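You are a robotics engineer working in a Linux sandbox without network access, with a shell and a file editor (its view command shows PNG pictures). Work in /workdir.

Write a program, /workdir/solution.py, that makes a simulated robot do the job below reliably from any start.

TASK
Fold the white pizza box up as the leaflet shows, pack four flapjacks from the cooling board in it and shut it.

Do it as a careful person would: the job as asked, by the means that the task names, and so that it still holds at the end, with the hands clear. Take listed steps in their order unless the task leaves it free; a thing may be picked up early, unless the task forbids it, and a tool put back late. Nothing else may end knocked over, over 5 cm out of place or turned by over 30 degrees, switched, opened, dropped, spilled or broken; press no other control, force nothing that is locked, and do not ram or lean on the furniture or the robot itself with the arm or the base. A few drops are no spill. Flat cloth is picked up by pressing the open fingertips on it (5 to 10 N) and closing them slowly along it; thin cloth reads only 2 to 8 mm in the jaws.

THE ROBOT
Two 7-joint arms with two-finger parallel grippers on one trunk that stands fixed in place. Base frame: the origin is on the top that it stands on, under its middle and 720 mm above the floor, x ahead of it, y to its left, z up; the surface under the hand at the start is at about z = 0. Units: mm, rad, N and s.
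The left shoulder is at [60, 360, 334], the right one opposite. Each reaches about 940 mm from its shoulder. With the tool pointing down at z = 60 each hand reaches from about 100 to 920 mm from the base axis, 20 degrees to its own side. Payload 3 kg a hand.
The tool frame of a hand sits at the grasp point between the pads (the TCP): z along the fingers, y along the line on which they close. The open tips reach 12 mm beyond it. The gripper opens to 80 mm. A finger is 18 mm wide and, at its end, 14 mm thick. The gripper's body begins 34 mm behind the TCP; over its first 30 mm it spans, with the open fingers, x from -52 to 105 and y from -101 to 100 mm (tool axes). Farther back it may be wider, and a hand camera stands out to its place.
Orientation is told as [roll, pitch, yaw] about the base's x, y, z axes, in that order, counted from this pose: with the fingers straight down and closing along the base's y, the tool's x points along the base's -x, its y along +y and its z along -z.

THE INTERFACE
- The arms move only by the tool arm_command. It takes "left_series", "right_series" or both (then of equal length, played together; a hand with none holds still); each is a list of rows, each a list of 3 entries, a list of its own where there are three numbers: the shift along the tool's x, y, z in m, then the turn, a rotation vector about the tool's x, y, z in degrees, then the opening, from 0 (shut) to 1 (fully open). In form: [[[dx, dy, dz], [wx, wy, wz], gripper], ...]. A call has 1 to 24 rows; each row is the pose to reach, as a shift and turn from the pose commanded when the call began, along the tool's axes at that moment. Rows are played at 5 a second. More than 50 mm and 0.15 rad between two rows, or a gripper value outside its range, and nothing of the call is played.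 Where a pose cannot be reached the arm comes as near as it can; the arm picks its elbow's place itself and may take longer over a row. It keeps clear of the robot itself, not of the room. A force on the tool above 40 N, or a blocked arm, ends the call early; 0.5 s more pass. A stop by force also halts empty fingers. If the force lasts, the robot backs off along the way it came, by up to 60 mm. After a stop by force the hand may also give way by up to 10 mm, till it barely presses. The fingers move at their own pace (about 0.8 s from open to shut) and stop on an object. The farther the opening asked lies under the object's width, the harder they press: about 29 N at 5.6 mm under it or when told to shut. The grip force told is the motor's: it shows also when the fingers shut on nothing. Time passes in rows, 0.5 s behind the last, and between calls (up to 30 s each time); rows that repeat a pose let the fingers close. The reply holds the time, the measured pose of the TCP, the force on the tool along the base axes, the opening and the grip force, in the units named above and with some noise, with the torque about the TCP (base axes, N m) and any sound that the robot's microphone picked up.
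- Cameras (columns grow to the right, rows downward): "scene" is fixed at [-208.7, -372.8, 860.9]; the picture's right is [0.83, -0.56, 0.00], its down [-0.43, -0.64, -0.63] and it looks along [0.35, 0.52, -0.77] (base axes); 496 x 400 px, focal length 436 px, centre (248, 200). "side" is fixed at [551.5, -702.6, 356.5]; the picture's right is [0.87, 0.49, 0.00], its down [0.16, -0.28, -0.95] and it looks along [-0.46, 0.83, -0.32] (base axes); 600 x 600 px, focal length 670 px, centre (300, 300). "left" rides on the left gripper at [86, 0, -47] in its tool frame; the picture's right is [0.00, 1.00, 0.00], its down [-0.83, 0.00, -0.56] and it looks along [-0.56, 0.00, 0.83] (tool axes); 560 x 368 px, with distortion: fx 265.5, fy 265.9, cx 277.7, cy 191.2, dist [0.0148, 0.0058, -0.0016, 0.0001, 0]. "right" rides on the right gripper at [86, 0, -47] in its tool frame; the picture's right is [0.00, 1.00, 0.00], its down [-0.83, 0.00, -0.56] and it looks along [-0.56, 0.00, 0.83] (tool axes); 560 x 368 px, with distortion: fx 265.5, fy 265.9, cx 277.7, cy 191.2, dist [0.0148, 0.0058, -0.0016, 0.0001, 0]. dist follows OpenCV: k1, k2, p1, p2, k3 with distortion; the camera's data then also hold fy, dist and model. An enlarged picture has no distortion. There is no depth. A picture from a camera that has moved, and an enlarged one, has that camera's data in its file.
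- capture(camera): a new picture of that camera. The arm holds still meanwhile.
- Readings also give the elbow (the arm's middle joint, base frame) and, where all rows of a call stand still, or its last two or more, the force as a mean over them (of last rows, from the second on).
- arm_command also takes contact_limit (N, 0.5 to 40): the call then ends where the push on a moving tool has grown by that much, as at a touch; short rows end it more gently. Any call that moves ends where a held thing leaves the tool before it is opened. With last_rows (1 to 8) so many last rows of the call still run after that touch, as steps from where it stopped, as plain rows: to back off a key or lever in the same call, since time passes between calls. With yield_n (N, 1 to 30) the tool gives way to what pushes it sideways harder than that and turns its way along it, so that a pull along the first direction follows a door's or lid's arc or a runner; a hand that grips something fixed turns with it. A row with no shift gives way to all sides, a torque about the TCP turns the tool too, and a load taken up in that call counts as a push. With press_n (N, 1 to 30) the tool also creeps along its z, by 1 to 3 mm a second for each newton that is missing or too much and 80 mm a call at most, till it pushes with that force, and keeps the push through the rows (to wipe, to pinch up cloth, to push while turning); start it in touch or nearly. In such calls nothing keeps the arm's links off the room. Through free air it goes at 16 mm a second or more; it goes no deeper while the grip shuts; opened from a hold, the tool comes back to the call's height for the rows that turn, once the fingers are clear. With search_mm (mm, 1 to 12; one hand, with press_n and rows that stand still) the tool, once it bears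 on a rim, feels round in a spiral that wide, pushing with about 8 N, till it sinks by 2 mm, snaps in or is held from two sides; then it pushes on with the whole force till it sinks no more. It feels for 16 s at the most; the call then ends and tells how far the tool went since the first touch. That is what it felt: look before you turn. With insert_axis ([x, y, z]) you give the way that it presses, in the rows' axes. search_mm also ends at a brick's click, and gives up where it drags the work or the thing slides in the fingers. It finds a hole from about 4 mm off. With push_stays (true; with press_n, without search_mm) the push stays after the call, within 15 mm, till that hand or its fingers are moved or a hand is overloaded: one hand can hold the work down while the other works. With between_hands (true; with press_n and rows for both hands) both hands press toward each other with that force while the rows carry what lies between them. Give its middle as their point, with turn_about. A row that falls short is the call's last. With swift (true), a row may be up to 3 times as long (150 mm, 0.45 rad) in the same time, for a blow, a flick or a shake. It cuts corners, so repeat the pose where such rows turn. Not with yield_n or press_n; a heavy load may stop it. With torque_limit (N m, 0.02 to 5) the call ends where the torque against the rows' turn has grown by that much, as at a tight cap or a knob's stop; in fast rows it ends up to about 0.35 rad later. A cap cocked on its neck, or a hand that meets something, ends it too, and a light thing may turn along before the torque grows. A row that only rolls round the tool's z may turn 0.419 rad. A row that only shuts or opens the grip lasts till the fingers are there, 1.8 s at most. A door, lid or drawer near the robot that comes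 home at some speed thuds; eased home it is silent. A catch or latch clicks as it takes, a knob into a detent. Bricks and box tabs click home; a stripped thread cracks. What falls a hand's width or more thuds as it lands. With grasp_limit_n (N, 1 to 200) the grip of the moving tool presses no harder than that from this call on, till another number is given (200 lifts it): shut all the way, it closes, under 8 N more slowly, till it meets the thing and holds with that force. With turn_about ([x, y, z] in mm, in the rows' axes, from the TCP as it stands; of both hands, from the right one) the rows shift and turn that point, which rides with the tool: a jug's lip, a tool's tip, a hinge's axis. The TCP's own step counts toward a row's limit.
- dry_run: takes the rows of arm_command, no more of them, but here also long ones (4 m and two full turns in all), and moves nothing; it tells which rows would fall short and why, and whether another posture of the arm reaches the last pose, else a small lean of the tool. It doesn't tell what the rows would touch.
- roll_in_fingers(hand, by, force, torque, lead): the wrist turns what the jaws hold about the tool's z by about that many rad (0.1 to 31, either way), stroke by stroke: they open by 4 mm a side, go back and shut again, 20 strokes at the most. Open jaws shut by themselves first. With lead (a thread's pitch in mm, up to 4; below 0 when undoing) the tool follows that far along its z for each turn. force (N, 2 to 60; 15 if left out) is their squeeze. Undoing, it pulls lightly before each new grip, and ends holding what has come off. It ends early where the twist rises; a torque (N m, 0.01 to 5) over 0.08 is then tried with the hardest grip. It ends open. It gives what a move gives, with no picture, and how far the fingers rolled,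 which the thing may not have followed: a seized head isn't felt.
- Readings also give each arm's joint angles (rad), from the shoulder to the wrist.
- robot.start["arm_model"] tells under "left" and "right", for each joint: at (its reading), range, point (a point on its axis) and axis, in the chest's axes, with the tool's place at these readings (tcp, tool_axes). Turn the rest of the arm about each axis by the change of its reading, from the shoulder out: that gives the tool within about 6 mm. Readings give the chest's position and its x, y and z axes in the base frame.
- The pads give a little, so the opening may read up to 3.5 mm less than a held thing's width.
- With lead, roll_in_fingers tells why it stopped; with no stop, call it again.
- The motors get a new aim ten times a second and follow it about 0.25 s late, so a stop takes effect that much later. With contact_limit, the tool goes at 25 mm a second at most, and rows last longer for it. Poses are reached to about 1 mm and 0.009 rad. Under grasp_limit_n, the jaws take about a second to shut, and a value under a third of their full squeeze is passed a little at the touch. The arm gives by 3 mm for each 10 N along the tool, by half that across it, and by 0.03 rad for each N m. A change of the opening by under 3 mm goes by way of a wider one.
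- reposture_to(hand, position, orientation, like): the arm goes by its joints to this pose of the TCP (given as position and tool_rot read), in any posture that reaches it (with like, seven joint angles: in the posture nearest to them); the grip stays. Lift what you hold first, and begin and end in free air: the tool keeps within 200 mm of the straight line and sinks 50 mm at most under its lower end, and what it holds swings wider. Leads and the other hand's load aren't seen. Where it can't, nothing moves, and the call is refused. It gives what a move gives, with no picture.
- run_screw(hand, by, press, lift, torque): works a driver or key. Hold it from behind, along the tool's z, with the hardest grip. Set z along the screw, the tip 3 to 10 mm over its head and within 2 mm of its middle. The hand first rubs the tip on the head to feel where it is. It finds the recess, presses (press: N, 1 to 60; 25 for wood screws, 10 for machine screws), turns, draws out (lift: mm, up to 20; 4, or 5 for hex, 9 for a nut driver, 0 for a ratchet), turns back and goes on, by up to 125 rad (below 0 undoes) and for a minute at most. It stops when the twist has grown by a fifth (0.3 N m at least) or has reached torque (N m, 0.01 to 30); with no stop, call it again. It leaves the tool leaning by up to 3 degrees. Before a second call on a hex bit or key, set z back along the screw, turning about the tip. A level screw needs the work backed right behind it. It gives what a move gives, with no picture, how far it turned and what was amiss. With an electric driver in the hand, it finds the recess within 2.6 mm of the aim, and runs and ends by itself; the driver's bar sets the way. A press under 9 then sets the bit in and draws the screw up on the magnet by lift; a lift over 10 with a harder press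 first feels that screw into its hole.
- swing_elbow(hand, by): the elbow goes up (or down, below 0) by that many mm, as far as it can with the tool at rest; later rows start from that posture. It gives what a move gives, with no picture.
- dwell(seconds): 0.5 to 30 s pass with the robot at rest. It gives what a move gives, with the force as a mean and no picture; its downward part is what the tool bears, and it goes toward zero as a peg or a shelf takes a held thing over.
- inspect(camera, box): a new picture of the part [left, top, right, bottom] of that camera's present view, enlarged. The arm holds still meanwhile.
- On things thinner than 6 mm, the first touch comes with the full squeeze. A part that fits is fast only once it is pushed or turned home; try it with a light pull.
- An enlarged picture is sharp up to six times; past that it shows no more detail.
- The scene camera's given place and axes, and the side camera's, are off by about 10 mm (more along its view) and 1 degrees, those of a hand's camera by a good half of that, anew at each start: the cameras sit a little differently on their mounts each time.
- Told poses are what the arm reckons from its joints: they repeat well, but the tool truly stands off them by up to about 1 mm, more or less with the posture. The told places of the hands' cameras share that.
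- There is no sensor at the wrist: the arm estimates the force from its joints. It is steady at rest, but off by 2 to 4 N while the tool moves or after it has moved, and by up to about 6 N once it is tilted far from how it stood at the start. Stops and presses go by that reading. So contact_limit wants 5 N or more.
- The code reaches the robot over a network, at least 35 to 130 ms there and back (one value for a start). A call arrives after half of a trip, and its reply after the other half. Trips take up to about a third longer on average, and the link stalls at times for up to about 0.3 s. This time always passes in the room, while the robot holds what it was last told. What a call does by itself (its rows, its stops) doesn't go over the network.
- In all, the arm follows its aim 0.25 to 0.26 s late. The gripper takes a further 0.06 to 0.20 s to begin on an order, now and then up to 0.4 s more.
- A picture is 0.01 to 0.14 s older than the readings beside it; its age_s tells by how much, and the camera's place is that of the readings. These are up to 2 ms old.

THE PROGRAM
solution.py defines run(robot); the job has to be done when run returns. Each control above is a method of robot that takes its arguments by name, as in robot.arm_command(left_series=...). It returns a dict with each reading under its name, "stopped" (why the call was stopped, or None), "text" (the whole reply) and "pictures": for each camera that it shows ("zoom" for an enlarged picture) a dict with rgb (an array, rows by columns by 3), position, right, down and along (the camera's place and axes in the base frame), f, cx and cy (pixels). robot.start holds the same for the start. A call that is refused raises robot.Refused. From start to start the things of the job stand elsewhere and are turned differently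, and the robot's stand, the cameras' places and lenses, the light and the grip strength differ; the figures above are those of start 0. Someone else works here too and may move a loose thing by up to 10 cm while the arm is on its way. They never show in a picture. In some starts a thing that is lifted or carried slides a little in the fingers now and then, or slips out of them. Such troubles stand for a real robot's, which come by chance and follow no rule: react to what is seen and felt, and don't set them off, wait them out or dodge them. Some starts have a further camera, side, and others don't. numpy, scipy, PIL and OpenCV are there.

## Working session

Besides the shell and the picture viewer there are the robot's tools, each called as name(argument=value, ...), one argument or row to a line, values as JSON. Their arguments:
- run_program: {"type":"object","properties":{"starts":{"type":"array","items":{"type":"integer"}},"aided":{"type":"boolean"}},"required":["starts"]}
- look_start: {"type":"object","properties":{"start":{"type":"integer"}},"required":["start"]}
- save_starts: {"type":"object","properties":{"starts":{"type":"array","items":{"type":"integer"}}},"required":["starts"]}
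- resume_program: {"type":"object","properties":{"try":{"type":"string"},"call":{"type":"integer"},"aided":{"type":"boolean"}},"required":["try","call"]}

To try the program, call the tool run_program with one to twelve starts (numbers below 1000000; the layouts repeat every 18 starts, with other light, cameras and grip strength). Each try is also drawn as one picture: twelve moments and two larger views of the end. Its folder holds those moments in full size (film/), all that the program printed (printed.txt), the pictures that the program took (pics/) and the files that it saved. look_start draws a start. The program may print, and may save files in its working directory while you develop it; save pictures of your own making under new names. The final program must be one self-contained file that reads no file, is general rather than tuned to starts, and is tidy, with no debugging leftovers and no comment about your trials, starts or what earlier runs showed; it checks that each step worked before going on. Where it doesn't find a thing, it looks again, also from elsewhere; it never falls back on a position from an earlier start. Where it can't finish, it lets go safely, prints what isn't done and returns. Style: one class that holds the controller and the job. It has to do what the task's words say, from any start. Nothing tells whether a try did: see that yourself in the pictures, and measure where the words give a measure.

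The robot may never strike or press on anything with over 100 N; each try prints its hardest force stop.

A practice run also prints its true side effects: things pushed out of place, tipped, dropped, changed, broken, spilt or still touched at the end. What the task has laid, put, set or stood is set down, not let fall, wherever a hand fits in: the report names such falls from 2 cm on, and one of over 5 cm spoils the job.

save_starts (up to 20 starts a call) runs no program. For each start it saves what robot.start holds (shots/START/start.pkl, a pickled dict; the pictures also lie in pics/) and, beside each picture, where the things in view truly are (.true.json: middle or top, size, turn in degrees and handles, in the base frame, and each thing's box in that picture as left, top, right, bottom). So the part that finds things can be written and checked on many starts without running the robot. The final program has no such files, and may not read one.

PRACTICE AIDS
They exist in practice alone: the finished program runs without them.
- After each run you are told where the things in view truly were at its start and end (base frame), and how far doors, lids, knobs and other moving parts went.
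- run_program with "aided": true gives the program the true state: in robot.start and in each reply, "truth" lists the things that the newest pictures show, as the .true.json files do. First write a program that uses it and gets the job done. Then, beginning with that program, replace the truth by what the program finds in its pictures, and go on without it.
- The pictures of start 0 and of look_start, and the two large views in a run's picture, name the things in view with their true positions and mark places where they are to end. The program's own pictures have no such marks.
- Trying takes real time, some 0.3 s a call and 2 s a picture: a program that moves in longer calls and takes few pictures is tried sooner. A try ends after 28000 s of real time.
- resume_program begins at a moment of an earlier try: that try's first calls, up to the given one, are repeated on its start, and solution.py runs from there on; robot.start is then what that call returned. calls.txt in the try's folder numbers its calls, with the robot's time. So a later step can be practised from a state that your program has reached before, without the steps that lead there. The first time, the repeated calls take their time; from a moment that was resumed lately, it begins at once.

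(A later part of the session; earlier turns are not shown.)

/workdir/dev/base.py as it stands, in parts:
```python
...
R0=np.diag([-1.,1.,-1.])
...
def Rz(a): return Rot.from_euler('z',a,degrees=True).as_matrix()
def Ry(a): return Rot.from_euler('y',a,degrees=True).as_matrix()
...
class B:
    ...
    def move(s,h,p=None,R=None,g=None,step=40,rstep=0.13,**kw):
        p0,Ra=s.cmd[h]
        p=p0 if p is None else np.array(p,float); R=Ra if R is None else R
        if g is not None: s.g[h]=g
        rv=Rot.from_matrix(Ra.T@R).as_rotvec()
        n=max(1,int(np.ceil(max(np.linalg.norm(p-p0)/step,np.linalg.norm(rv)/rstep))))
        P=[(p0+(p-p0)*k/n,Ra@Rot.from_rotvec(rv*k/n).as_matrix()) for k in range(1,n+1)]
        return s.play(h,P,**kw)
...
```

run_program(
  starts=[4],
  aided=true,
)

```text
start 4: the program ran to its end; ended at 7 s after 11 calls; force stops 0; side effects: none; picture: runs/002_start4/film.png
truly, at the start (base frame, mm): white pizza box middle [168.0, -124.0, 2.0], turned -92.0 degrees; flapjack middle [202.0, 226.0, 19.0], turned -91.0 degrees; white pizza box inside top [170.0, -124.0, 3.0], turned -92.0 degrees; flapjack middle [98.0, 226.0, 19.0], turned -84.0 degrees; flapjack middle [98.0, 134.0, 19.0], turned -87.0 degrees; flapjack middle [202.0, 134.0, 19.0], turned -83.0 degrees; leaflet middle [447.0, 292.0, 133.0], turned -91.0 degrees; white pizza box lid flap middle [455.0, -137.0, 2.0], turned to 0.0 degrees (shut 90.0, open 0.0); white pizza box lid middle [364.0, -133.0, 2.0], turned to 0.0 degrees (shut 90.0, open 0.0); white pizza box left lid wing middle [371.0, -47.0, 2.0], turned to 0.0 degrees (shut 90.0, open 0.0); white pizza box right lid wing middle [363.0, -219.0, 2.0], turned to 0.0 degrees (shut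 90.0, open 0.0)
truly, at the end (base frame, mm): white pizza box middle [168.0, -124.0, 2.0], turned -92.0 degrees; flapjack middle [202.0, 226.0, 19.0], turned -91.0 degrees; white pizza box inside top [170.0, -124.0, 3.0], turned -92.0 degrees; flapjack middle [98.0, 226.0, 19.0], turned -84.0 degrees; flapjack middle [98.0, 134.0, 19.0], turned -87.0 degrees; flapjack middle [202.0, 134.0, 19.0], turned -83.0 degrees; white pizza box lid middle [364.0, -133.0, 2.0], turned to 0.0 degrees (shut 90.0, open 0.0); white pizza box lid flap middle [455.0, -137.0, 2.0], turned to 0.0 degrees (shut 90.0, open 0.0); white pizza box left lid wing middle [371.0, -47.0, 2.0], turned to 0.0 degrees (shut 90.0, open 0.0); white pizza box right lid wing middle [363.0, -219.0, 2.0], turned to 0.0 degrees (shut 90.0, open 0.0); white pizza box back wall middle [269.0, -128.0, 2.0], turned to -0.0 degrees (shut 90.0, open 0.0); white pizza box left back ear middle [272.0, -33.0, 2.0], turned to 0.0 degrees (shut 90.0, open 0.0); white pizza box right back ear middle [264.0, -224.0, 2.0], turned to 0.0 degrees (shut 90.0, open 0.0); leaflet middle [447.0, 292.0, 133.0], turned -91.0 degrees; white pizza box left side middle [172.0, -28.0, 2.0], turned to 0.0 degrees (shut 90.0, open 0.0); white pizza box right side middle [164.0, -220.0, 2.0], turned to 0.0 degrees (shut 90.0, open 0.0)
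truly, parts that move: white pizza box lid flap turns from 90 (shut) to 0 (open) degrees: 0 at the start, 0 to 0 on the way, 0 at the end; white pizza box lid turns from 90 (shut) to 0 (open) degrees: 0 at the start, 0 to 0 on the way, 0 at the end; white pizza box left lid wing turns from 90 (shut) to 0 (open) degrees: 0 at the start, 0 to 0 on the way, 0 at the end; white pizza box right lid wing turns from 90 (shut) to 0 (open) degrees: 0 at the start, 0 to 0 on the way, 0 at the end; white pizza box back wall turns from 90 (shut) to 0 (open) degrees: -0 at the start, -0 to -0 on the way, -0 at the end; white pizza box left back ear turns from 90 (shut) to 0 (open) degrees: 0 at the start, 0 to 0 on the way, 0 at the end; white pizza box right back ear turns from 90 (shut) to 0 (open) degrees: 0 at the start, 0 to 0 on the way, 0 at the end; white pizza box left side turns from 90 (shut) to 0 (open) degrees: 0 at the start, 0 to 0 on the way, 0 at the end
 29.0]}, {'name': 'white pizza box inside', 'top': [170.0, -124.0, 3.0], 'size': [126.0, 126.0], 'yaw': -92.0}, {'name': 'flapjack', 'centre': [98.0, 226.0, 19.0], 'size': [46.0, 52.0, 21.0], 'yaw': -84.0, 'tilt': 0, 'foot_top_z': [8.0, 29.0]}, {'name': 'flapjack', 'centre': [98.0, 134.0, 19.0], 'size': [46.0, 52.0, 21.0], 'yaw': -87.0, 'tilt': 0, 'foot_top_z': [8.0, 29.0]}, {'name': 'flapjack', 'centre': [202.0, 134.0, 19.0], 'size': [46.0, 52.0, 21.0], 'yaw': -83.0, 'tilt': 0, 'foot_top_z': [8.0, 29.0]}, {'name': 'white pizza box lid', 'centre': [364.0, -133.0, 2.0], 'moves': 'turns', 'axis': [-0.04, -1.0, 0.0], 'pivot': [288.0, -129.0, 2.0], 'now': 0.0, 'shut_open': [90.0, 0.0]}, {'name': 'white pizza box lid flap', 'centre': [455.0, -137.0, 2.0], 'handles': [[463.0, -137.0, 2.0]], 'moves': 'turns', 'axis': [-0.04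, -1.0, 0.0], 'pivot': [441.0, -136.0, 2.0], 'now': 0.0, 'shut_open': [90.0, 0.0]}, {'name': 'white pizza box left lid wing', 'centre': [371.0, -47.0, 2.0], 'handles': [[379.0, -39.0, 2.0]], 'moves': 'turns', 'axis': [1.0, -0.04, 0.0], 'pivot': [368.0, -61.0, 2.0], 'now': 0.0, 'shut_open': [90.0, 0.0]}, {'name': 'white pizza box right lid wing', 'centre': [363.0, -219.0, 2.0], 'handles': [[371.0, -227.0, 2.0]], 'moves': 'turns', 'axis': [-1.0, 0.04, 0.0], 'pivot': [361.0, -205.0, 2.0], 'now': 0.0, 'shut_open': [90.0, 0.0]}, {'name': 'white pizza box back wall', 'centre': [269.0, -128.0, 2.0], 'moves': 'turns', 'axis': [-0.04, -1.0, 0.0], 'pivot': [250.0, -128.0, 2.0], 'now': -0.0, 'shut_open': [90.0, 0.0]}, {'name': 'white pizza box left back ear', 'centre': [272.0, -33.0, 2.0], 'handles': [[288.0, -42.0, 2.0]], 'moves': 'turns', 'axis': [-0.04, -1.0, 0.0], 'pivot': [251.0, -31.0, 2.0], 'now': 0.0, 'shut_open': [90.0, 0.0]}, {'name': 'white pizza box right back ear', 'centre': [264.0, -224.0, 2.0], 'handles': [[280.0, -220.0, 2.0]], 'moves': 'turns', 'axis': [-0.04, -1.0, 0.0], 'pivot': [242.0, -224.0, 2.0], 'now': 0.0, 'shut_open': [90.0, 0.0]}, {'name': 'leaflet', 'centre': [447.0, 292.0, 133.0], 'size': [420.0, 193.0, 265.0], 'yaw': -91.0, 'tilt': 0, 'foot_top_z': [0.0, 265.0]}, {'name': 'white pizza box left side', 'centre': [172.0, -28.0, 2.0], 'moves': 'turns', 'axis': [1.0, -0.04, 0.0], 'pivot': [172.0, -48.0, 2.0], 'now': 0.0, 'shut_open': [90.0, 0.0]}, {'name': 'white pizza box right side', 'centre': [164.0, -220.0, 2.0], 'moves': 'turns', 'axis': [-1.0, 0.04, 0.0], 'pivot': [165.0, -200.0, 2.0], 'now': 0.0, 'shut_open': [90.0, 0.0]}]
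```

```bash
cd /workdir && ls -R runs/ && cat runs/002_start4/calls.txt && cut -c1-300 runs/002_start4/printed.txt | tail -80; cat runs/002_start4/pics/*zoom*.json | head -c 1500
```

```text
runs/:
002_start4

runs/002_start4:
calls.txt
film
film.png
pics
printed.txt
solution.py

runs/002_start4/film:
00_0s.png
01_0s.png
02_0s.png
03_5s.png
04_5s.png
05_5s.png
06_5s.png
07_5s.png
08_5s.png
09_7s.png
10_7s.png
11_7s.png

runs/002_start4/pics:
000_left.json
000_left.png
000_right.json
000_right.png
000_scene.json
000_scene.png
000_side.json
000_side.png
001_zoom.json
001_zoom.png
002_zoom.json
002_zoom.png
003_zoom.json
003_zoom.png
004_zoom.json
004_zoom.png
005_zoom.json
005_zoom.png
007_right.json
007_right.png
009_right.json
009_right.png
012_right.json
012_right.png
1 0.1 s inspect
2 0.3 s inspect
3 0.4 s inspect
4 0.5 s inspect
5 0.7 s inspect
6 3.2 s arm_command
7 3.4 s capture
8 5.0 s arm_command
9 5.1 s capture
10 6.7 s arm_command
11 6.9 s capture
[{'name': 'white pizza box', 'centre': [168.0, -124.0, 2.0], 'size': [153.0, 163.0, 3.0], 'yaw': -92.0, 'tilt': 0, 'foot_top_z': [0.0, 3.0]}, {'name': 'flapjack', 'centre': [202.0, 226.0, 19.0], 'size': [46.0, 52.0, 21.0], 'yaw': -91.0, 'tilt': 0, 'foot_top_z': [8.0, 29.0]}, {'name': 'white pizza bo
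2.50 times; it has an f, cx and cy of its own
5.45 times; it has an f, cx and cy of its own
5.45 times; it has an f, cx and cy of its own
5.45 times; it has an f, cx and cy of its own
5.00 times; it has an f, cx and cy of its own
clock: 3.2
left_position: [448.3, 421.3, 335.1]
left_tool_rot: [0.0, 0.002, 0.0]
left_ft_force: [-0.7, -0.2, 0.7]
left_torque: [0.14, 0.02, 0.13]
left_grip_width: 80.2
left_grip_force: 0.2
left_joint angles: [-0.154, -0.476, -0.002, 2.543, -0.002, 1.075, -0.154]
left_elbow: [-11.0, 349.0, 653.0]
right_position: [329.7, -130.3, 299.9]
right_tool_rot: [-0.002, 0.342, -0.003]
right_ft_force: [1.7, -1.7, 0.3]
right_torque: [0.03, 0.22, -0.15]
right_grip_width: 80.2
right_grip_force: 0.0
right_joint angles: [0.379, -0.393, 0.215, 2.52, 0.272, 1.311, 0.459]
right_elbow: [10.1, -361.0, 656.8]
right joints allow a turn about the tool's z of: [1.745, -5.236]
chest position: [-0.1, 0.0, 333.9]
chest axes: [[1.0, 0.0, 0.0], [0.0, 1.0, 0.0], [0.0, 0.0, 1.0]]
cmd [ 330. -130.  300.] []
[{'name': 'white pizza box', 'centre': [168.0, -124.0, 2.0], 'size': [153.0, 163.0, 3.0], 'yaw': -92.0, 'tilt': 0, 'foot_top_z': [0.0, 3.0]}, {'name': 'flapjack', 'centre': [202.0, 226.0, 19.0], 'size': [46.0, 52.0, 21.0], 'yaw': -91.0, 'tilt': 0, 'foot_top_z': [8.0, 29.0]}, {'name': 'white pizza bo
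clock: 5.0
left_position: [448.2, 421.3, 335.1]
left_tool_rot: [0.001, 0.002, 0.0]
left_ft_force: [0.1, -1.3, 0.7]
left_torque: [0.27, 0.21, -0.02]
left_grip_width: 80.2
left_grip_force: 0.1
left_joint angles: [-0.154, -0.476, -0.002, 2.543, -0.002, 1.075, -0.154]
left_elbow: [-11.0, 349.0, 653.0]
right_position: [219.7, -130.6, 200.4]
right_tool_rot: [0.002, 0.526, -0.002]
right_ft_force: [0.7, -1.8, 1.1]
right_torque: [0.1, 0.08, -0.07]
right_grip_width: 80.2
right_grip_force: 0.0
right_joint angles: [0.49, -0.389, 0.278, 2.81, 0.487, 1.169, 0.431]
right_elbow: [7.9, -362.1, 656.9]
right joints allow a turn about the tool's z of: [1.745, -5.236]
chest position: [-0.1, 0.0, 333.9]
chest axes: [[1.0, 0.0, 0.0], [0.0, 1.0, 0.0], [0.0, 0.0, 1.0]]
cmd [ 220. -130.  200.] []
[{'name': 'white pizza box', 'centre': [168.0, -124.0, 2.0], 'size': [153.0, 163.0, 3.0], 'yaw': -92.0, 'tilt': 0, 'foot_top_z': [0.0, 3.0]}, {'name': 'flapjack', 'centre': [202.0, 226.0, 19.0], 'size': [46.0, 52.0, 21.0], 'yaw': -91.0, 'tilt': 0, 'foot_top_z': [8.0, 29.0]}, {'name': 'white pizza bo
clock: 6.7
left_position: [448.3, 421.4, 335.2]
left_tool_rot: [0.001, 0.0, 0.0]
left_ft_force: [-0.3, -0.5, 0.1]
left_torque: [0.19, -0.02, -0.02]
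left_grip_width: 80.2
left_grip_force: 0.0
left_joint angles: [-0.154, -0.476, -0.002, 2.543, -0.002, 1.075, -0.154]
left_elbow: [-11.0, 349.0, 653.0]
right_position: [380.4, -130.2, 199.4]
right_tool_rot: [0.002, 0.526, -0.002]
right_ft_force: [-0.7, -0.7, -0.4]
right_torque: [-0.03, -0.01, -0.34]
right_grip_width: 80.2
right_grip_force: 0.1
right_joint angles: [0.337, 0.01, 0.176, 2.395, 0.267, 1.215, 0.361]
right_elbow: [134.9, -318.1, 649.0]
right joints allow a turn about the tool's z of: [1.571, -3.84]
chest position: [-0.0, 0.0, 333.9]
chest axes: [[1.0, 0.0001, 0.0], [-0.0001, 1.0, 0.0], [0.0, 0.0, 1.0]]
cmd [ 380. -130.  200.] []
[{'name': 'white pizza box', 'centre': [168.0, -124.0, 2.0], 'size': [153.0, 163.0, 3.0], 'yaw': -92.0, 'tilt': 0, 'foot_top_z': [0.0, 3.0]}, {'name': 'flapjack', 'centre': [202.0, 226.0, 19.0], 'size': [46.0, 52.0, 21.0], 'yaw': -91.0, 'tilt': 0, 'foot_top_z': [8.0, 29.0]}, {'name': 'white pizza bo
{"position": [-305.6, -433.5, 645.6], "right": [0.7982, -0.6024, 0.0], "down": [-0.358, -0.4744, -0.8042], "along": [0.4845, 0.6419, -0.5943], "f": 1565.1, "cx": 75.0, "cy": 475.0, "age_s": 0.111}{"position": [-305.6, -433.5, 645.6], "right": [0.7982, -0.6024, 0.0], "down": [-0.358, -0.4744, -0.8042], "along": [0.4845, 0.6419, -0.5943], "f": 3414.7, "cx": 54.5, "cy": 927.3, "age_s": 0.107}{"position": [-305.6, -433.5, 645.6], "right": [0.7982, -0.6024, 0.0], "down": [-0.358, -0.4744, -0.8042], "along": [0.4845, 0.6419, -0.5943], "f": 3414.7, "cx": -436.4, "cy": 927.3, "age_s": 0.104}{"position": [-305.6, -433.5, 645.6], "right": [0.7982, -0.6024, 0.0], "down": [-0.358, -0.4744, -0.8042], "along": [0.4845, 0.6419, -0.5943], "f": 3414.7, "cx": 109.1, "cy": 654.5, "age_s": 0.087}{"position": [-305.6, -433.5, 645.6], "right": [0.7982, -0.6024, 0.0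], "down": [-0.358, -0.4744, -0.8042], "along": [0.4845, 0.6419, -0.5943], "f": 3130.1, "cx": -350.0, "cy": 550.0, "age_s": 0.101}
```

View /workdir/runs/002_start4/film.png

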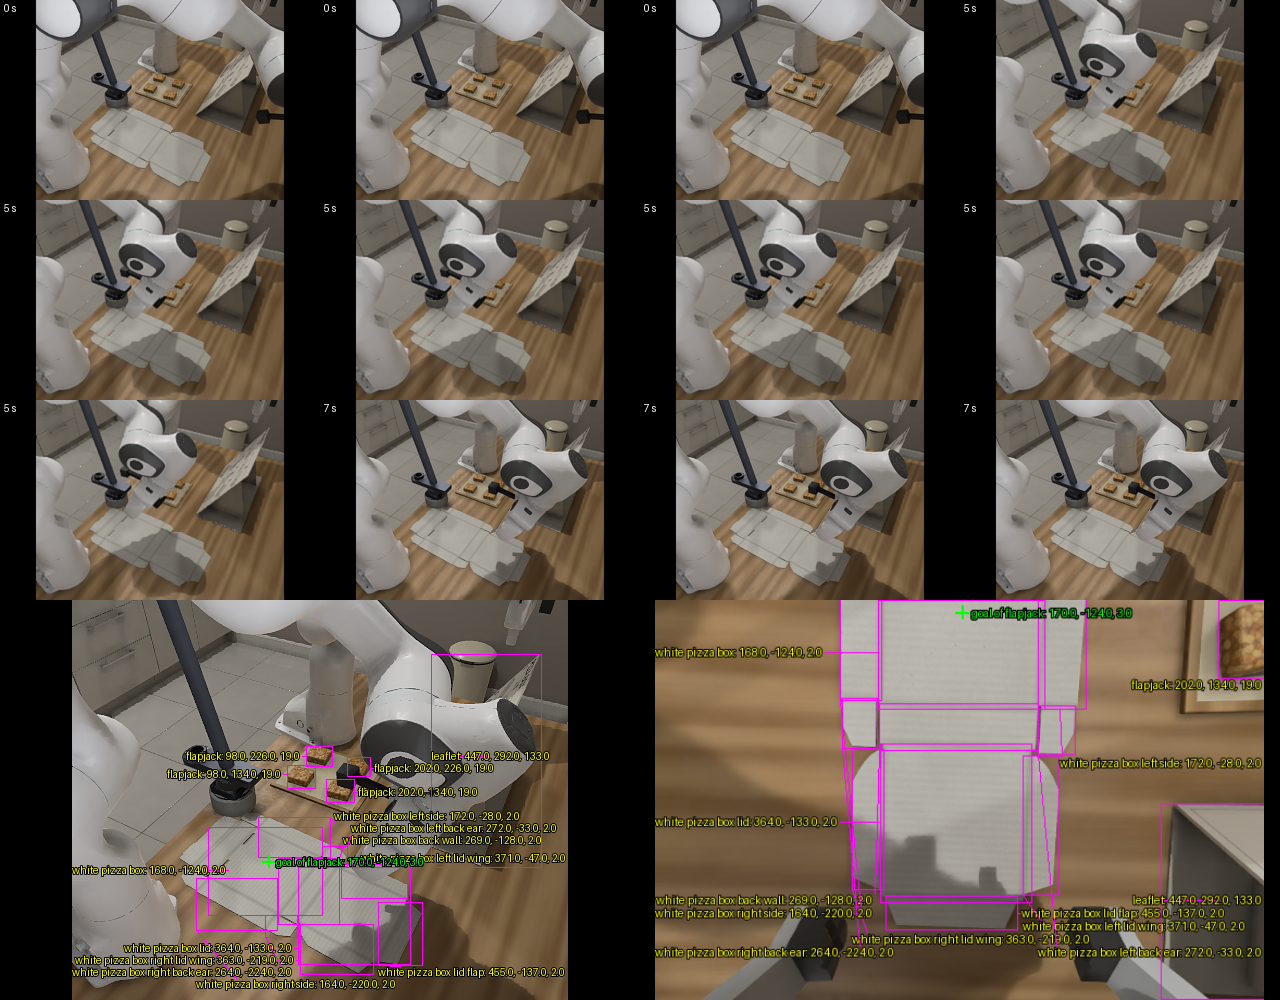

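```bash
cd /workdir && cat > dev/mont.py <<'E'
import sys
from PIL import Image, ImageDraw
def mont(files,out,cols=2,w=None):
    ims=[Image.open(f).convert('RGB') for f in files]
    if w: ims=[i.resize((w,int(i.size[1]*w/i.size[0])),Image.LANCZOS) for i in ims]
    W=max(i.size[0] for i in ims);H=max(i.size[1] for i in ims)
    rows=(len(ims)+cols-1)//cols
    im=Image.new('RGB',(W*cols,H*rows))
    for k,i in enumerate(ims):
        im.paste(i,(k%cols*W,k//cols*H))
        ImageDraw.Draw(im).text((k%cols*W+3,k//cols*H+3),'/'.join(files[k].split('/')[-3::2]),fill=(255,255,0))
    im.save(out)
if __name__=='__main__':
    mont(sys.argv[4:],sys.argv[1],int(sys.argv[2]),int(sys.argv[3]))
E
python3 dev/mont.py /tmp/a.png 3 0 runs/002_start4/pics/00?_zoom.png; python3 dev/mont.py /tmp/b.png 1 1120 runs/002_start4/pics/00[79]_right.png
```

```text
(no output)
```

View /tmp/a.png

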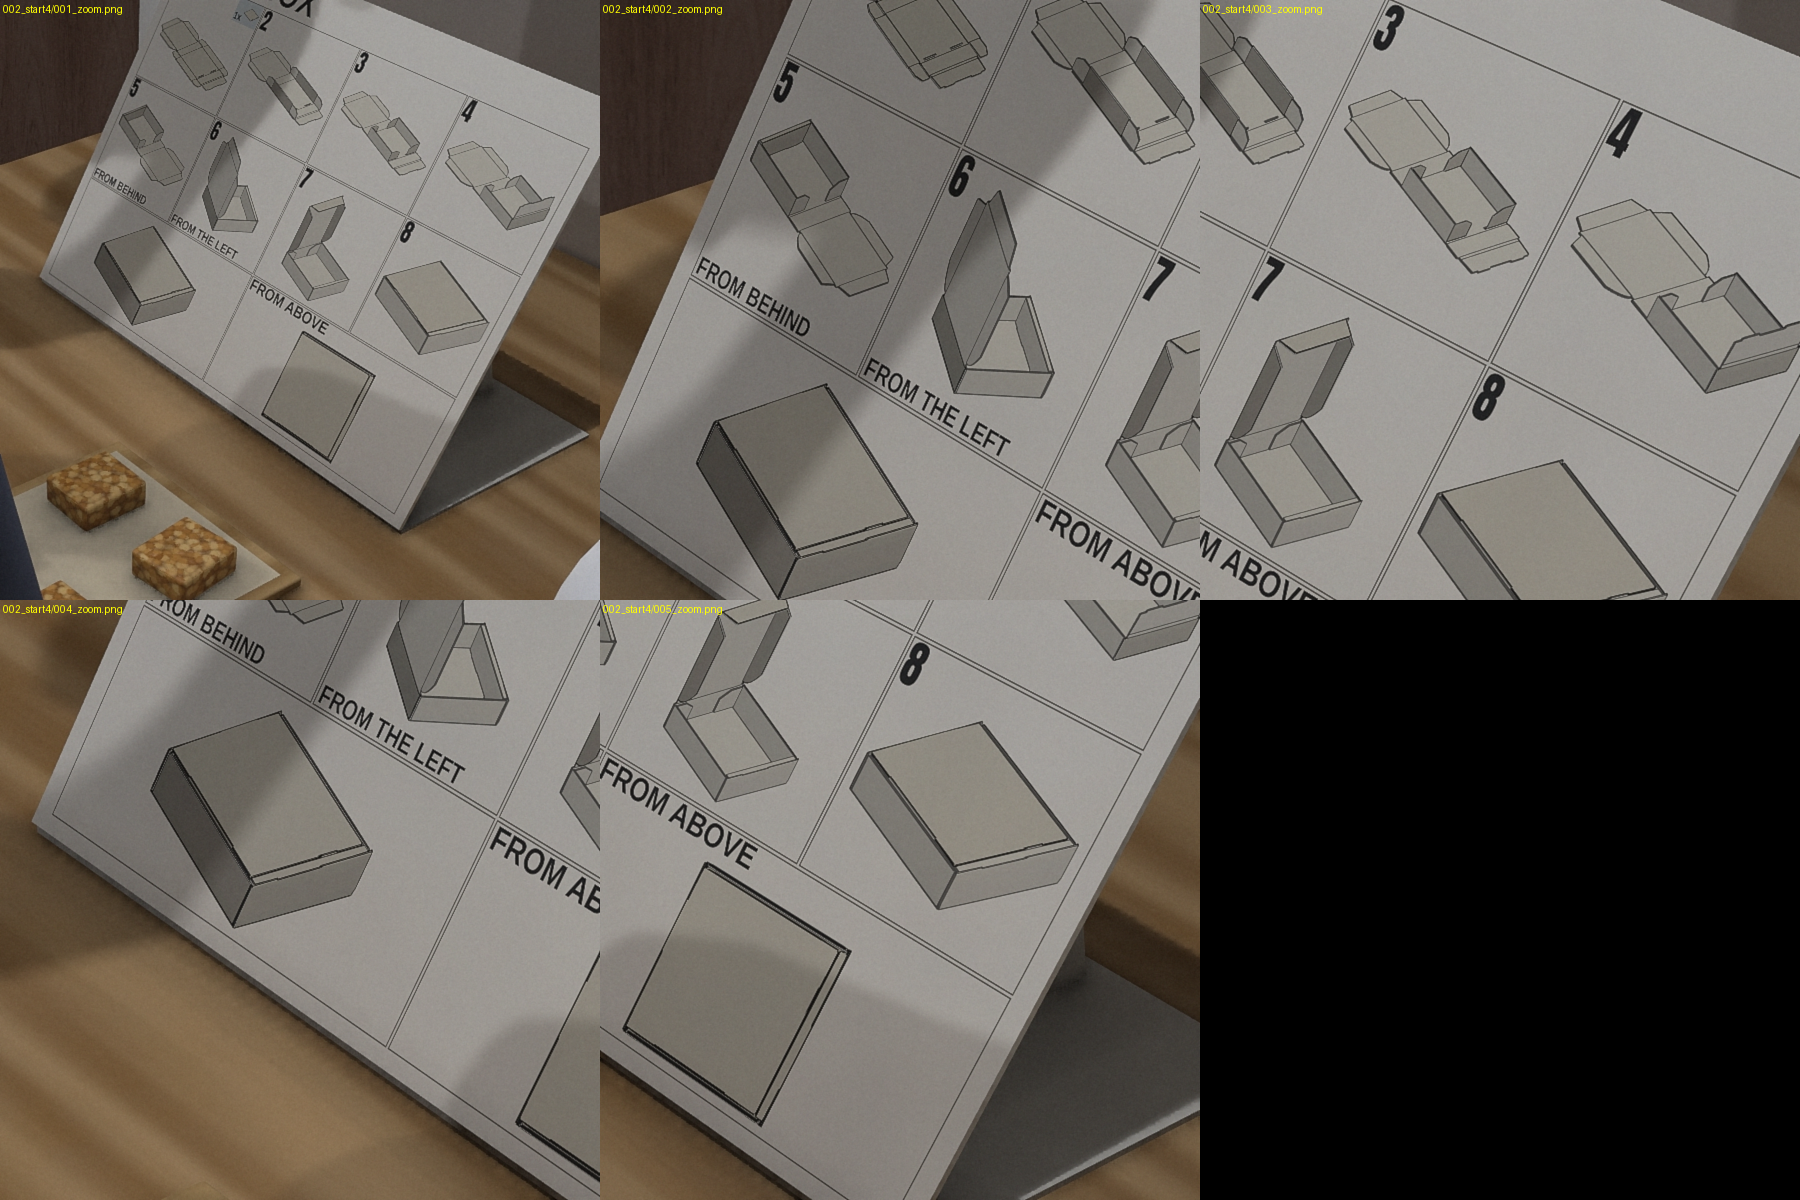

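View /tmp/b.png

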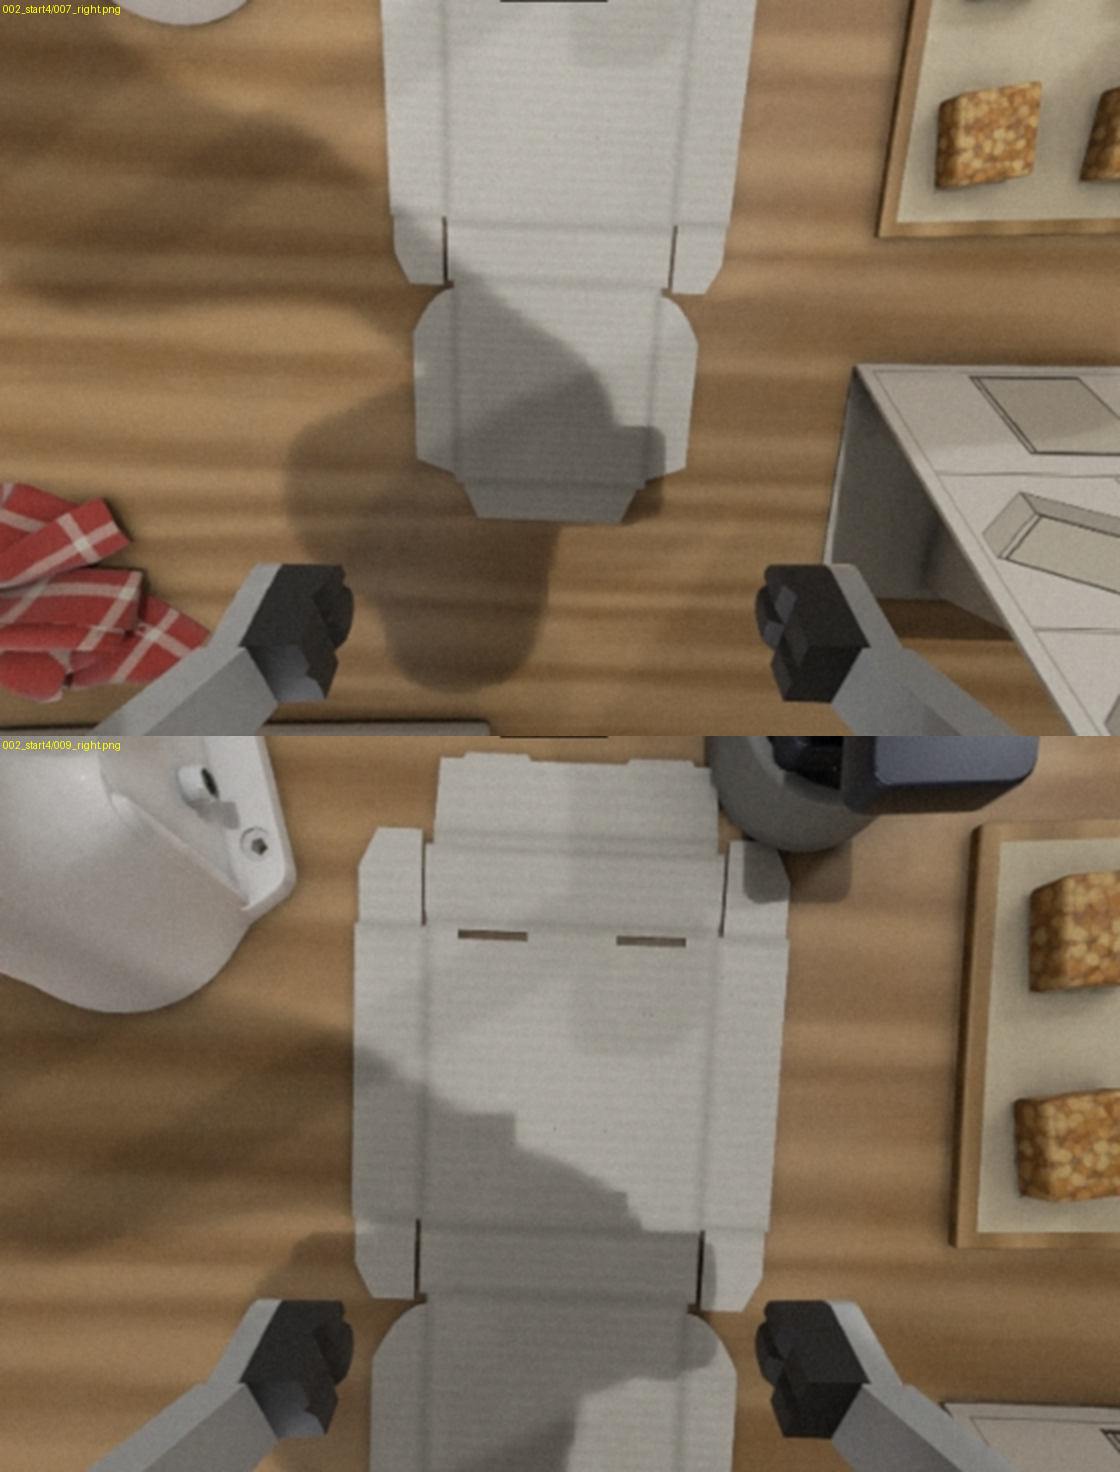

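```bash
cd /workdir && python3 - <<'E'
for l in open('runs/002_start4/printed.txt'):
    if l.startswith('[{'):
        T=eval(l); print([t['name'] for t in T])
E
python3 -c "
import pkgutil; print([m.name for m in pkgutil.iter_modules() if 'site-packages' in str(m.module_finder)])"; which gcc g++ cc clang
python3 -c "
from PIL import Image
for cam,sz in (('right',(420,276)),):
    im=Image.new('RGB',(sz[0]*4,sz[1]*5))
    for i in range(18):
        im.paste(Image.open(f'shots/{i}/pics/000_{cam}.png').resize(sz),(i%4*sz[0],i//4*sz[1]))
    im.save(f'/tmp/{cam}.png')
"
cat dev/base.py > solution.py; cat >> solution.py <<'E'
def run(robot):
    b=B(robot)
    b.move('right',[190,-130,250],Ry(34.2)@R0)
    r=robot.capture(camera='right')
    for box in ([160,20,290,150],[270,20,400,150],[160,130,290,260],[270,130,400,260]):
        r=robot.inspect(camera='right',box=box); print(r['text'],[t['name'] for t in r['truth']])
        pickle.dump(r['truth'],open('t%d_%d.pkl'%tuple(box[:2]),'wb'))
    b.move('right',[420,-130,250],Ry(34.2)@R0)
    r=robot.capture(camera='right')
    for box in ([160,70,290,200],[270,70,400,200],[160,170,290,300],[270,170,400,300]):
        r=robot.inspect(camera='right',box=box)
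    b.move('left',[400,400,400],R0)
    b.move('left',[250,100,350],Rz(-60)@R0)
    b.move('left',[250,60,100],Rz(-90)@Ry(-40)@R0)
    b.move('right',[250,-130,120],R0)
    robot.capture(camera='left')
    robot.inspect(camera='left',box=[220,130,340,250])
    b.move('right',[250,-130,120],Rz(90)@R0,g=0.3)
    robot.capture(camera='left')
    robot.inspect(camera='left',box=[220,130,340,250])
    robot.capture(camera='scene')
E
```

```text
['white pizza box', 'flapjack', 'white pizza box inside', 'flapjack', 'flapjack', 'flapjack', 'leaflet', 'white pizza box lid flap', 'white pizza box lid', 'white pizza box left lid wing', 'white pizza box right lid wing']
['white pizza box', 'flapjack', 'white pizza box inside', 'flapjack', 'flapjack', 'flapjack', 'leaflet', 'white pizza box lid', 'white pizza box back wall', 'white pizza box left lid wing', 'white pizza box right lid wing', 'white pizza box left back ear', 'white pizza box right back ear', 'white pizza box lid flap', 'white pizza box left side', 'white pizza box right side']
['white pizza box', 'flapjack', 'white pizza box inside', 'flapjack', 'flapjack', 'flapjack', 'white pizza box back wall', 'white pizza box right back ear', 'white pizza box right side', 'white pizza box left back ear', 'white pizza box left side', 'white pizza box lid', 'white pizza box front wall', 'white pizza box right lid wing', 'white pizza box left lid wing', 'white pizza box wall top']
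['white pizza box', 'flapjack', 'white pizza box inside', 'flapjack', 'flapjack', 'flapjack', 'white pizza box lid', 'white pizza box lid flap', 'white pizza box left lid wing', 'white pizza box right lid wing', 'white pizza box back wall', 'white pizza box left back ear', 'white pizza box right back ear', 'leaflet', 'white pizza box left side', 'white pizza box right side']
['OpenGL', 'PIL', 'absl', 'etils', 'fsspec', 'glfw', 'importlib_resources', 'mujoco', 'numpy', 'scipy', 'typing_extensions', 'zipp']which: no gcc in (/usr/local/sbin:/usr/local/bin:/usr/sbin:/usr/bin:/sbin:/bin)
which: no g++ in (/usr/local/sbin:/usr/local/bin:/usr/sbin:/usr/bin:/sbin:/bin)
which: no cc in (/usr/local/sbin:/usr/local/bin:/usr/sbin:/usr/bin:/sbin:/bin)
which: no clang in (/usr/local/sbin:/usr/local/bin:/usr/sbin:/usr/bin:/sbin:/bin)
```

run_program(
  starts=[4],
  aided=true,
)

```text
start 4: the program ran to its end; ended at 19 s after 22 calls; force stops 0; side effects: none; picture: runs/003_start4/film.png
truly, at the start (base frame, mm): white pizza box middle [168.0, -124.0, 2.0], turned -92.0 degrees; flapjack middle [202.0, 226.0, 19.0], turned -91.0 degrees; white pizza box inside top [170.0, -124.0, 3.0], turned -92.0 degrees; flapjack middle [98.0, 226.0, 19.0], turned -84.0 degrees; flapjack middle [98.0, 134.0, 19.0], turned -87.0 degrees; flapjack middle [202.0, 134.0, 19.0], turned -83.0 degrees; leaflet middle [447.0, 292.0, 133.0], turned -91.0 degrees; white pizza box lid flap middle [455.0, -137.0, 2.0], turned to 0.0 degrees (shut 90.0, open 0.0); white pizza box lid middle [364.0, -133.0, 2.0], turned to 0.0 degrees (shut 90.0, open 0.0); white pizza box left lid wing middle [371.0, -47.0, 2.0], turned to 0.0 degrees (shut 90.0, open 0.0); white pizza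 box right lid wing middle [363.0, -219.0, 2.0], turned to 0.0 degrees (shut 90.0, open 0.0)
truly, at the end (base frame, mm): white pizza box middle [168.0, -124.0, 2.0], turned -92.0 degrees; flapjack middle [202.0, 226.0, 19.0], turned -91.0 degrees; white pizza box inside top [170.0, -124.0, 3.0], turned -92.0 degrees; flapjack middle [98.0, 226.0, 19.0], turned -84.0 degrees; flapjack middle [98.0, 134.0, 19.0], turned -87.0 degrees; flapjack middle [202.0, 134.0, 19.0], turned -83.0 degrees; white pizza box back wall middle [269.0, -128.0, 2.0], turned to -0.0 degrees (shut 90.0, open 0.0); white pizza box left back ear middle [272.0, -33.0, 2.0], turned to 0.0 degrees (shut 90.0, open 0.0); white pizza box right back ear middle [264.0, -224.0, 2.0], turned to 0.0 degrees (shut 90.0, open 0.0); white pizza box left side middle [172.0, -28.0, 2.0], turned to 0.0 degrees (shut 90.0, open 0.0); white pizza box lid middle [364.0, -133.0, 2.0], turned to 0.0 degrees (shut 90.0, open 0.0); white pizza box right side middle [164.0, -220.0, 2.0], turned to 0.0 degrees (shut 90.0, open 0.0); cooling board middle [150.0, 180.0, 4.0], turned -90.0 degrees; white pizza box right lid wing middle [363.0, -219.0, 2.0], turned to 0.0 degrees (shut 90.0, open 0.0); white pizza box left lid wing middle [371.0, -47.0, 2.0], turned to 0.0 degrees (shut 90.0, open 0.0); white pizza box front wall middle [68.0, -120.0, 2.0], turned to -0.0 degrees (shut 90.0, open 0.0)
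truly, parts that move: white pizza box lid flap turns from 90 (shut) to 0 (open) degrees: 0 at the start, 0 to 0 on the way, 0 at the end; white pizza box lid turns from 90 (shut) to 0 (open) degrees: 0 at the start, 0 to 0 on the way, 0 at the end; white pizza box left lid wing turns from 90 (shut) to 0 (open) degrees: 0 at the start, 0 to 0 on the way, 0 at the end; white pizza box right lid wing turns from 90 (shut) to 0 (open) degrees: 0 at the start, 0 to 0 on the way, 0 at the end; white pizza box back wall turns from 90 (shut) to 0 (open) degrees: -0 at the start, -0 to -0 on the way, -0 at the end; white pizza box right side turns from 90 (shut) to 0 (open) degrees: 0 at the start, 0 to 0 on the way, 0 at the end; white pizza box left side turns from 90 (shut) to 0 (open) degrees: 0 at the start, 0 to 0 on the way, 0 at the end; white pizza box right back ear turns from 90 (shut) to 0 (open) degrees: 0 at the start, 0 to 0 on the way, 0 at the end
of: [4.538, -3.142]
chest position: [-0.1, 0.0, 333.9]
chest axes: [[1.0, 0.0, 0.0], [0.0, 1.0, 0.0], [0.0, 0.0, 1.0]]
cmd [250. 100. 350.] []
clock: 12.8
left_position: [251.0, 60.0, 99.3]
left_tool_rot: [0.0, -0.698, -1.569]
left_ft_force: [2.3, 0.2, 0.5]
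left_torque: [-0.19, 0.73, -0.14]
left_grip_width: 80.2
left_grip_force: 0.0
left_joint angles: [0.88, -0.003, 0.093, 2.833, 2.213, 0.468, -2.749]
left_elbow: [105.9, 293.0, 650.0]
right_position: [420.1, -130.5, 249.8]
right_tool_rot: [0.002, 0.597, 0.0]
right_ft_force: [-0.1, -0.6, -0.9]
right_torque: [-0.01, -0.14, -0.07]
right_grip_width: 80.2
right_grip_force: 0.1
right_joint angles: [0.312, 0.066, 0.143, 2.182, 0.246, 1.443, 0.358]
right_elbow: [153.9, -317.1, 643.9]
left joints allow a turn about the tool's z of: [0.873, -4.712]
chest position: [-0.1, 0.0, 333.9]
chest axes: [[1.0, -0.0001, 0.0], [0.0001, 1.0, 0.0], [0.0, 0.0, 1.0]]
cmd [250.  60. 100.] []
clock: 14.6
left_position: [250.9, 59.3, 99.9]
left_tool_rot: [0.0, -0.698, -1.569]
left_ft_force: [1.1, 0.4, 1.5]
left_torque: [-0.06, 0.66, 0.04]
left_grip_width: 80.2
left_grip_force: 0.1
left_joint angles: [0.88, -0.005, 0.093, 2.833, 2.211, 0.466, -2.745]
left_elbow: [105.1, 292.9, 649.9]
right_position: [249.9, -130.7, 120.4]
right_tool_rot: [0.0, -0.005, -0.007]
right_ft_force: [1.1, -0.2, 0.4]
right_torque: [0.13, 0.17, 0.03]
right_grip_width: 80.2
right_grip_force: 0.1
right_joint angles: [0.483, -0.272, 0.518, 3.035, 0.374, 0.365, 0.642]
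right_elbow: [26.9, -330.8, 658.0]
right joints allow a turn about the tool's z of: [1.92, -4.363]
chest position: [-0.1, 0.0, 333.9]
chest axes: [[1.0, -0.0001, 0.0], [0.0001, 1.0, 0.0], [0.0, 0.0, 1.0]]
cmd [ 250. -130.  120.] []
clock: 18.2
left_position: [251.0, 59.4, 99.9]
left_tool_rot: [0.0, -0.698, -1.569]
left_ft_force: [1.1, 0.3, 0.2]
left_torque: [-0.22, 0.64, -0.01]
left_grip_width: 80.2
left_grip_force: 0.1
left_joint angles: [0.88, -0.005, 0.094, 2.833, 2.211, 0.466, -2.745]
left_elbow: [105.1, 292.9, 649.9]
right_position: [250.4, -130.1, 119.7]
right_tool_rot: [0.0, 0.002, 1.573]
right_ft_force: [-0.9, -1.1, -0.9]
right_torque: [0.15, -0.08, -0.04]
right_grip_width: 23.6
right_grip_force: 0.1
right_joint angles: [0.492, -0.265, 0.503, 3.032, 0.356, 0.368, -0.927]
right_elbow: [29.0, -331.0, 658.1]
right joints allow a turn about the tool's z of: [3.491, -2.793]
chest position: [-0.1, 0.0, 333.9]
chest axes: [[1.0, 0.0, 0.0], [0.0, 1.0, 0.0], [0.0, 0.0, 1.0]]
cmd [ 250. -130.  120.] []
```

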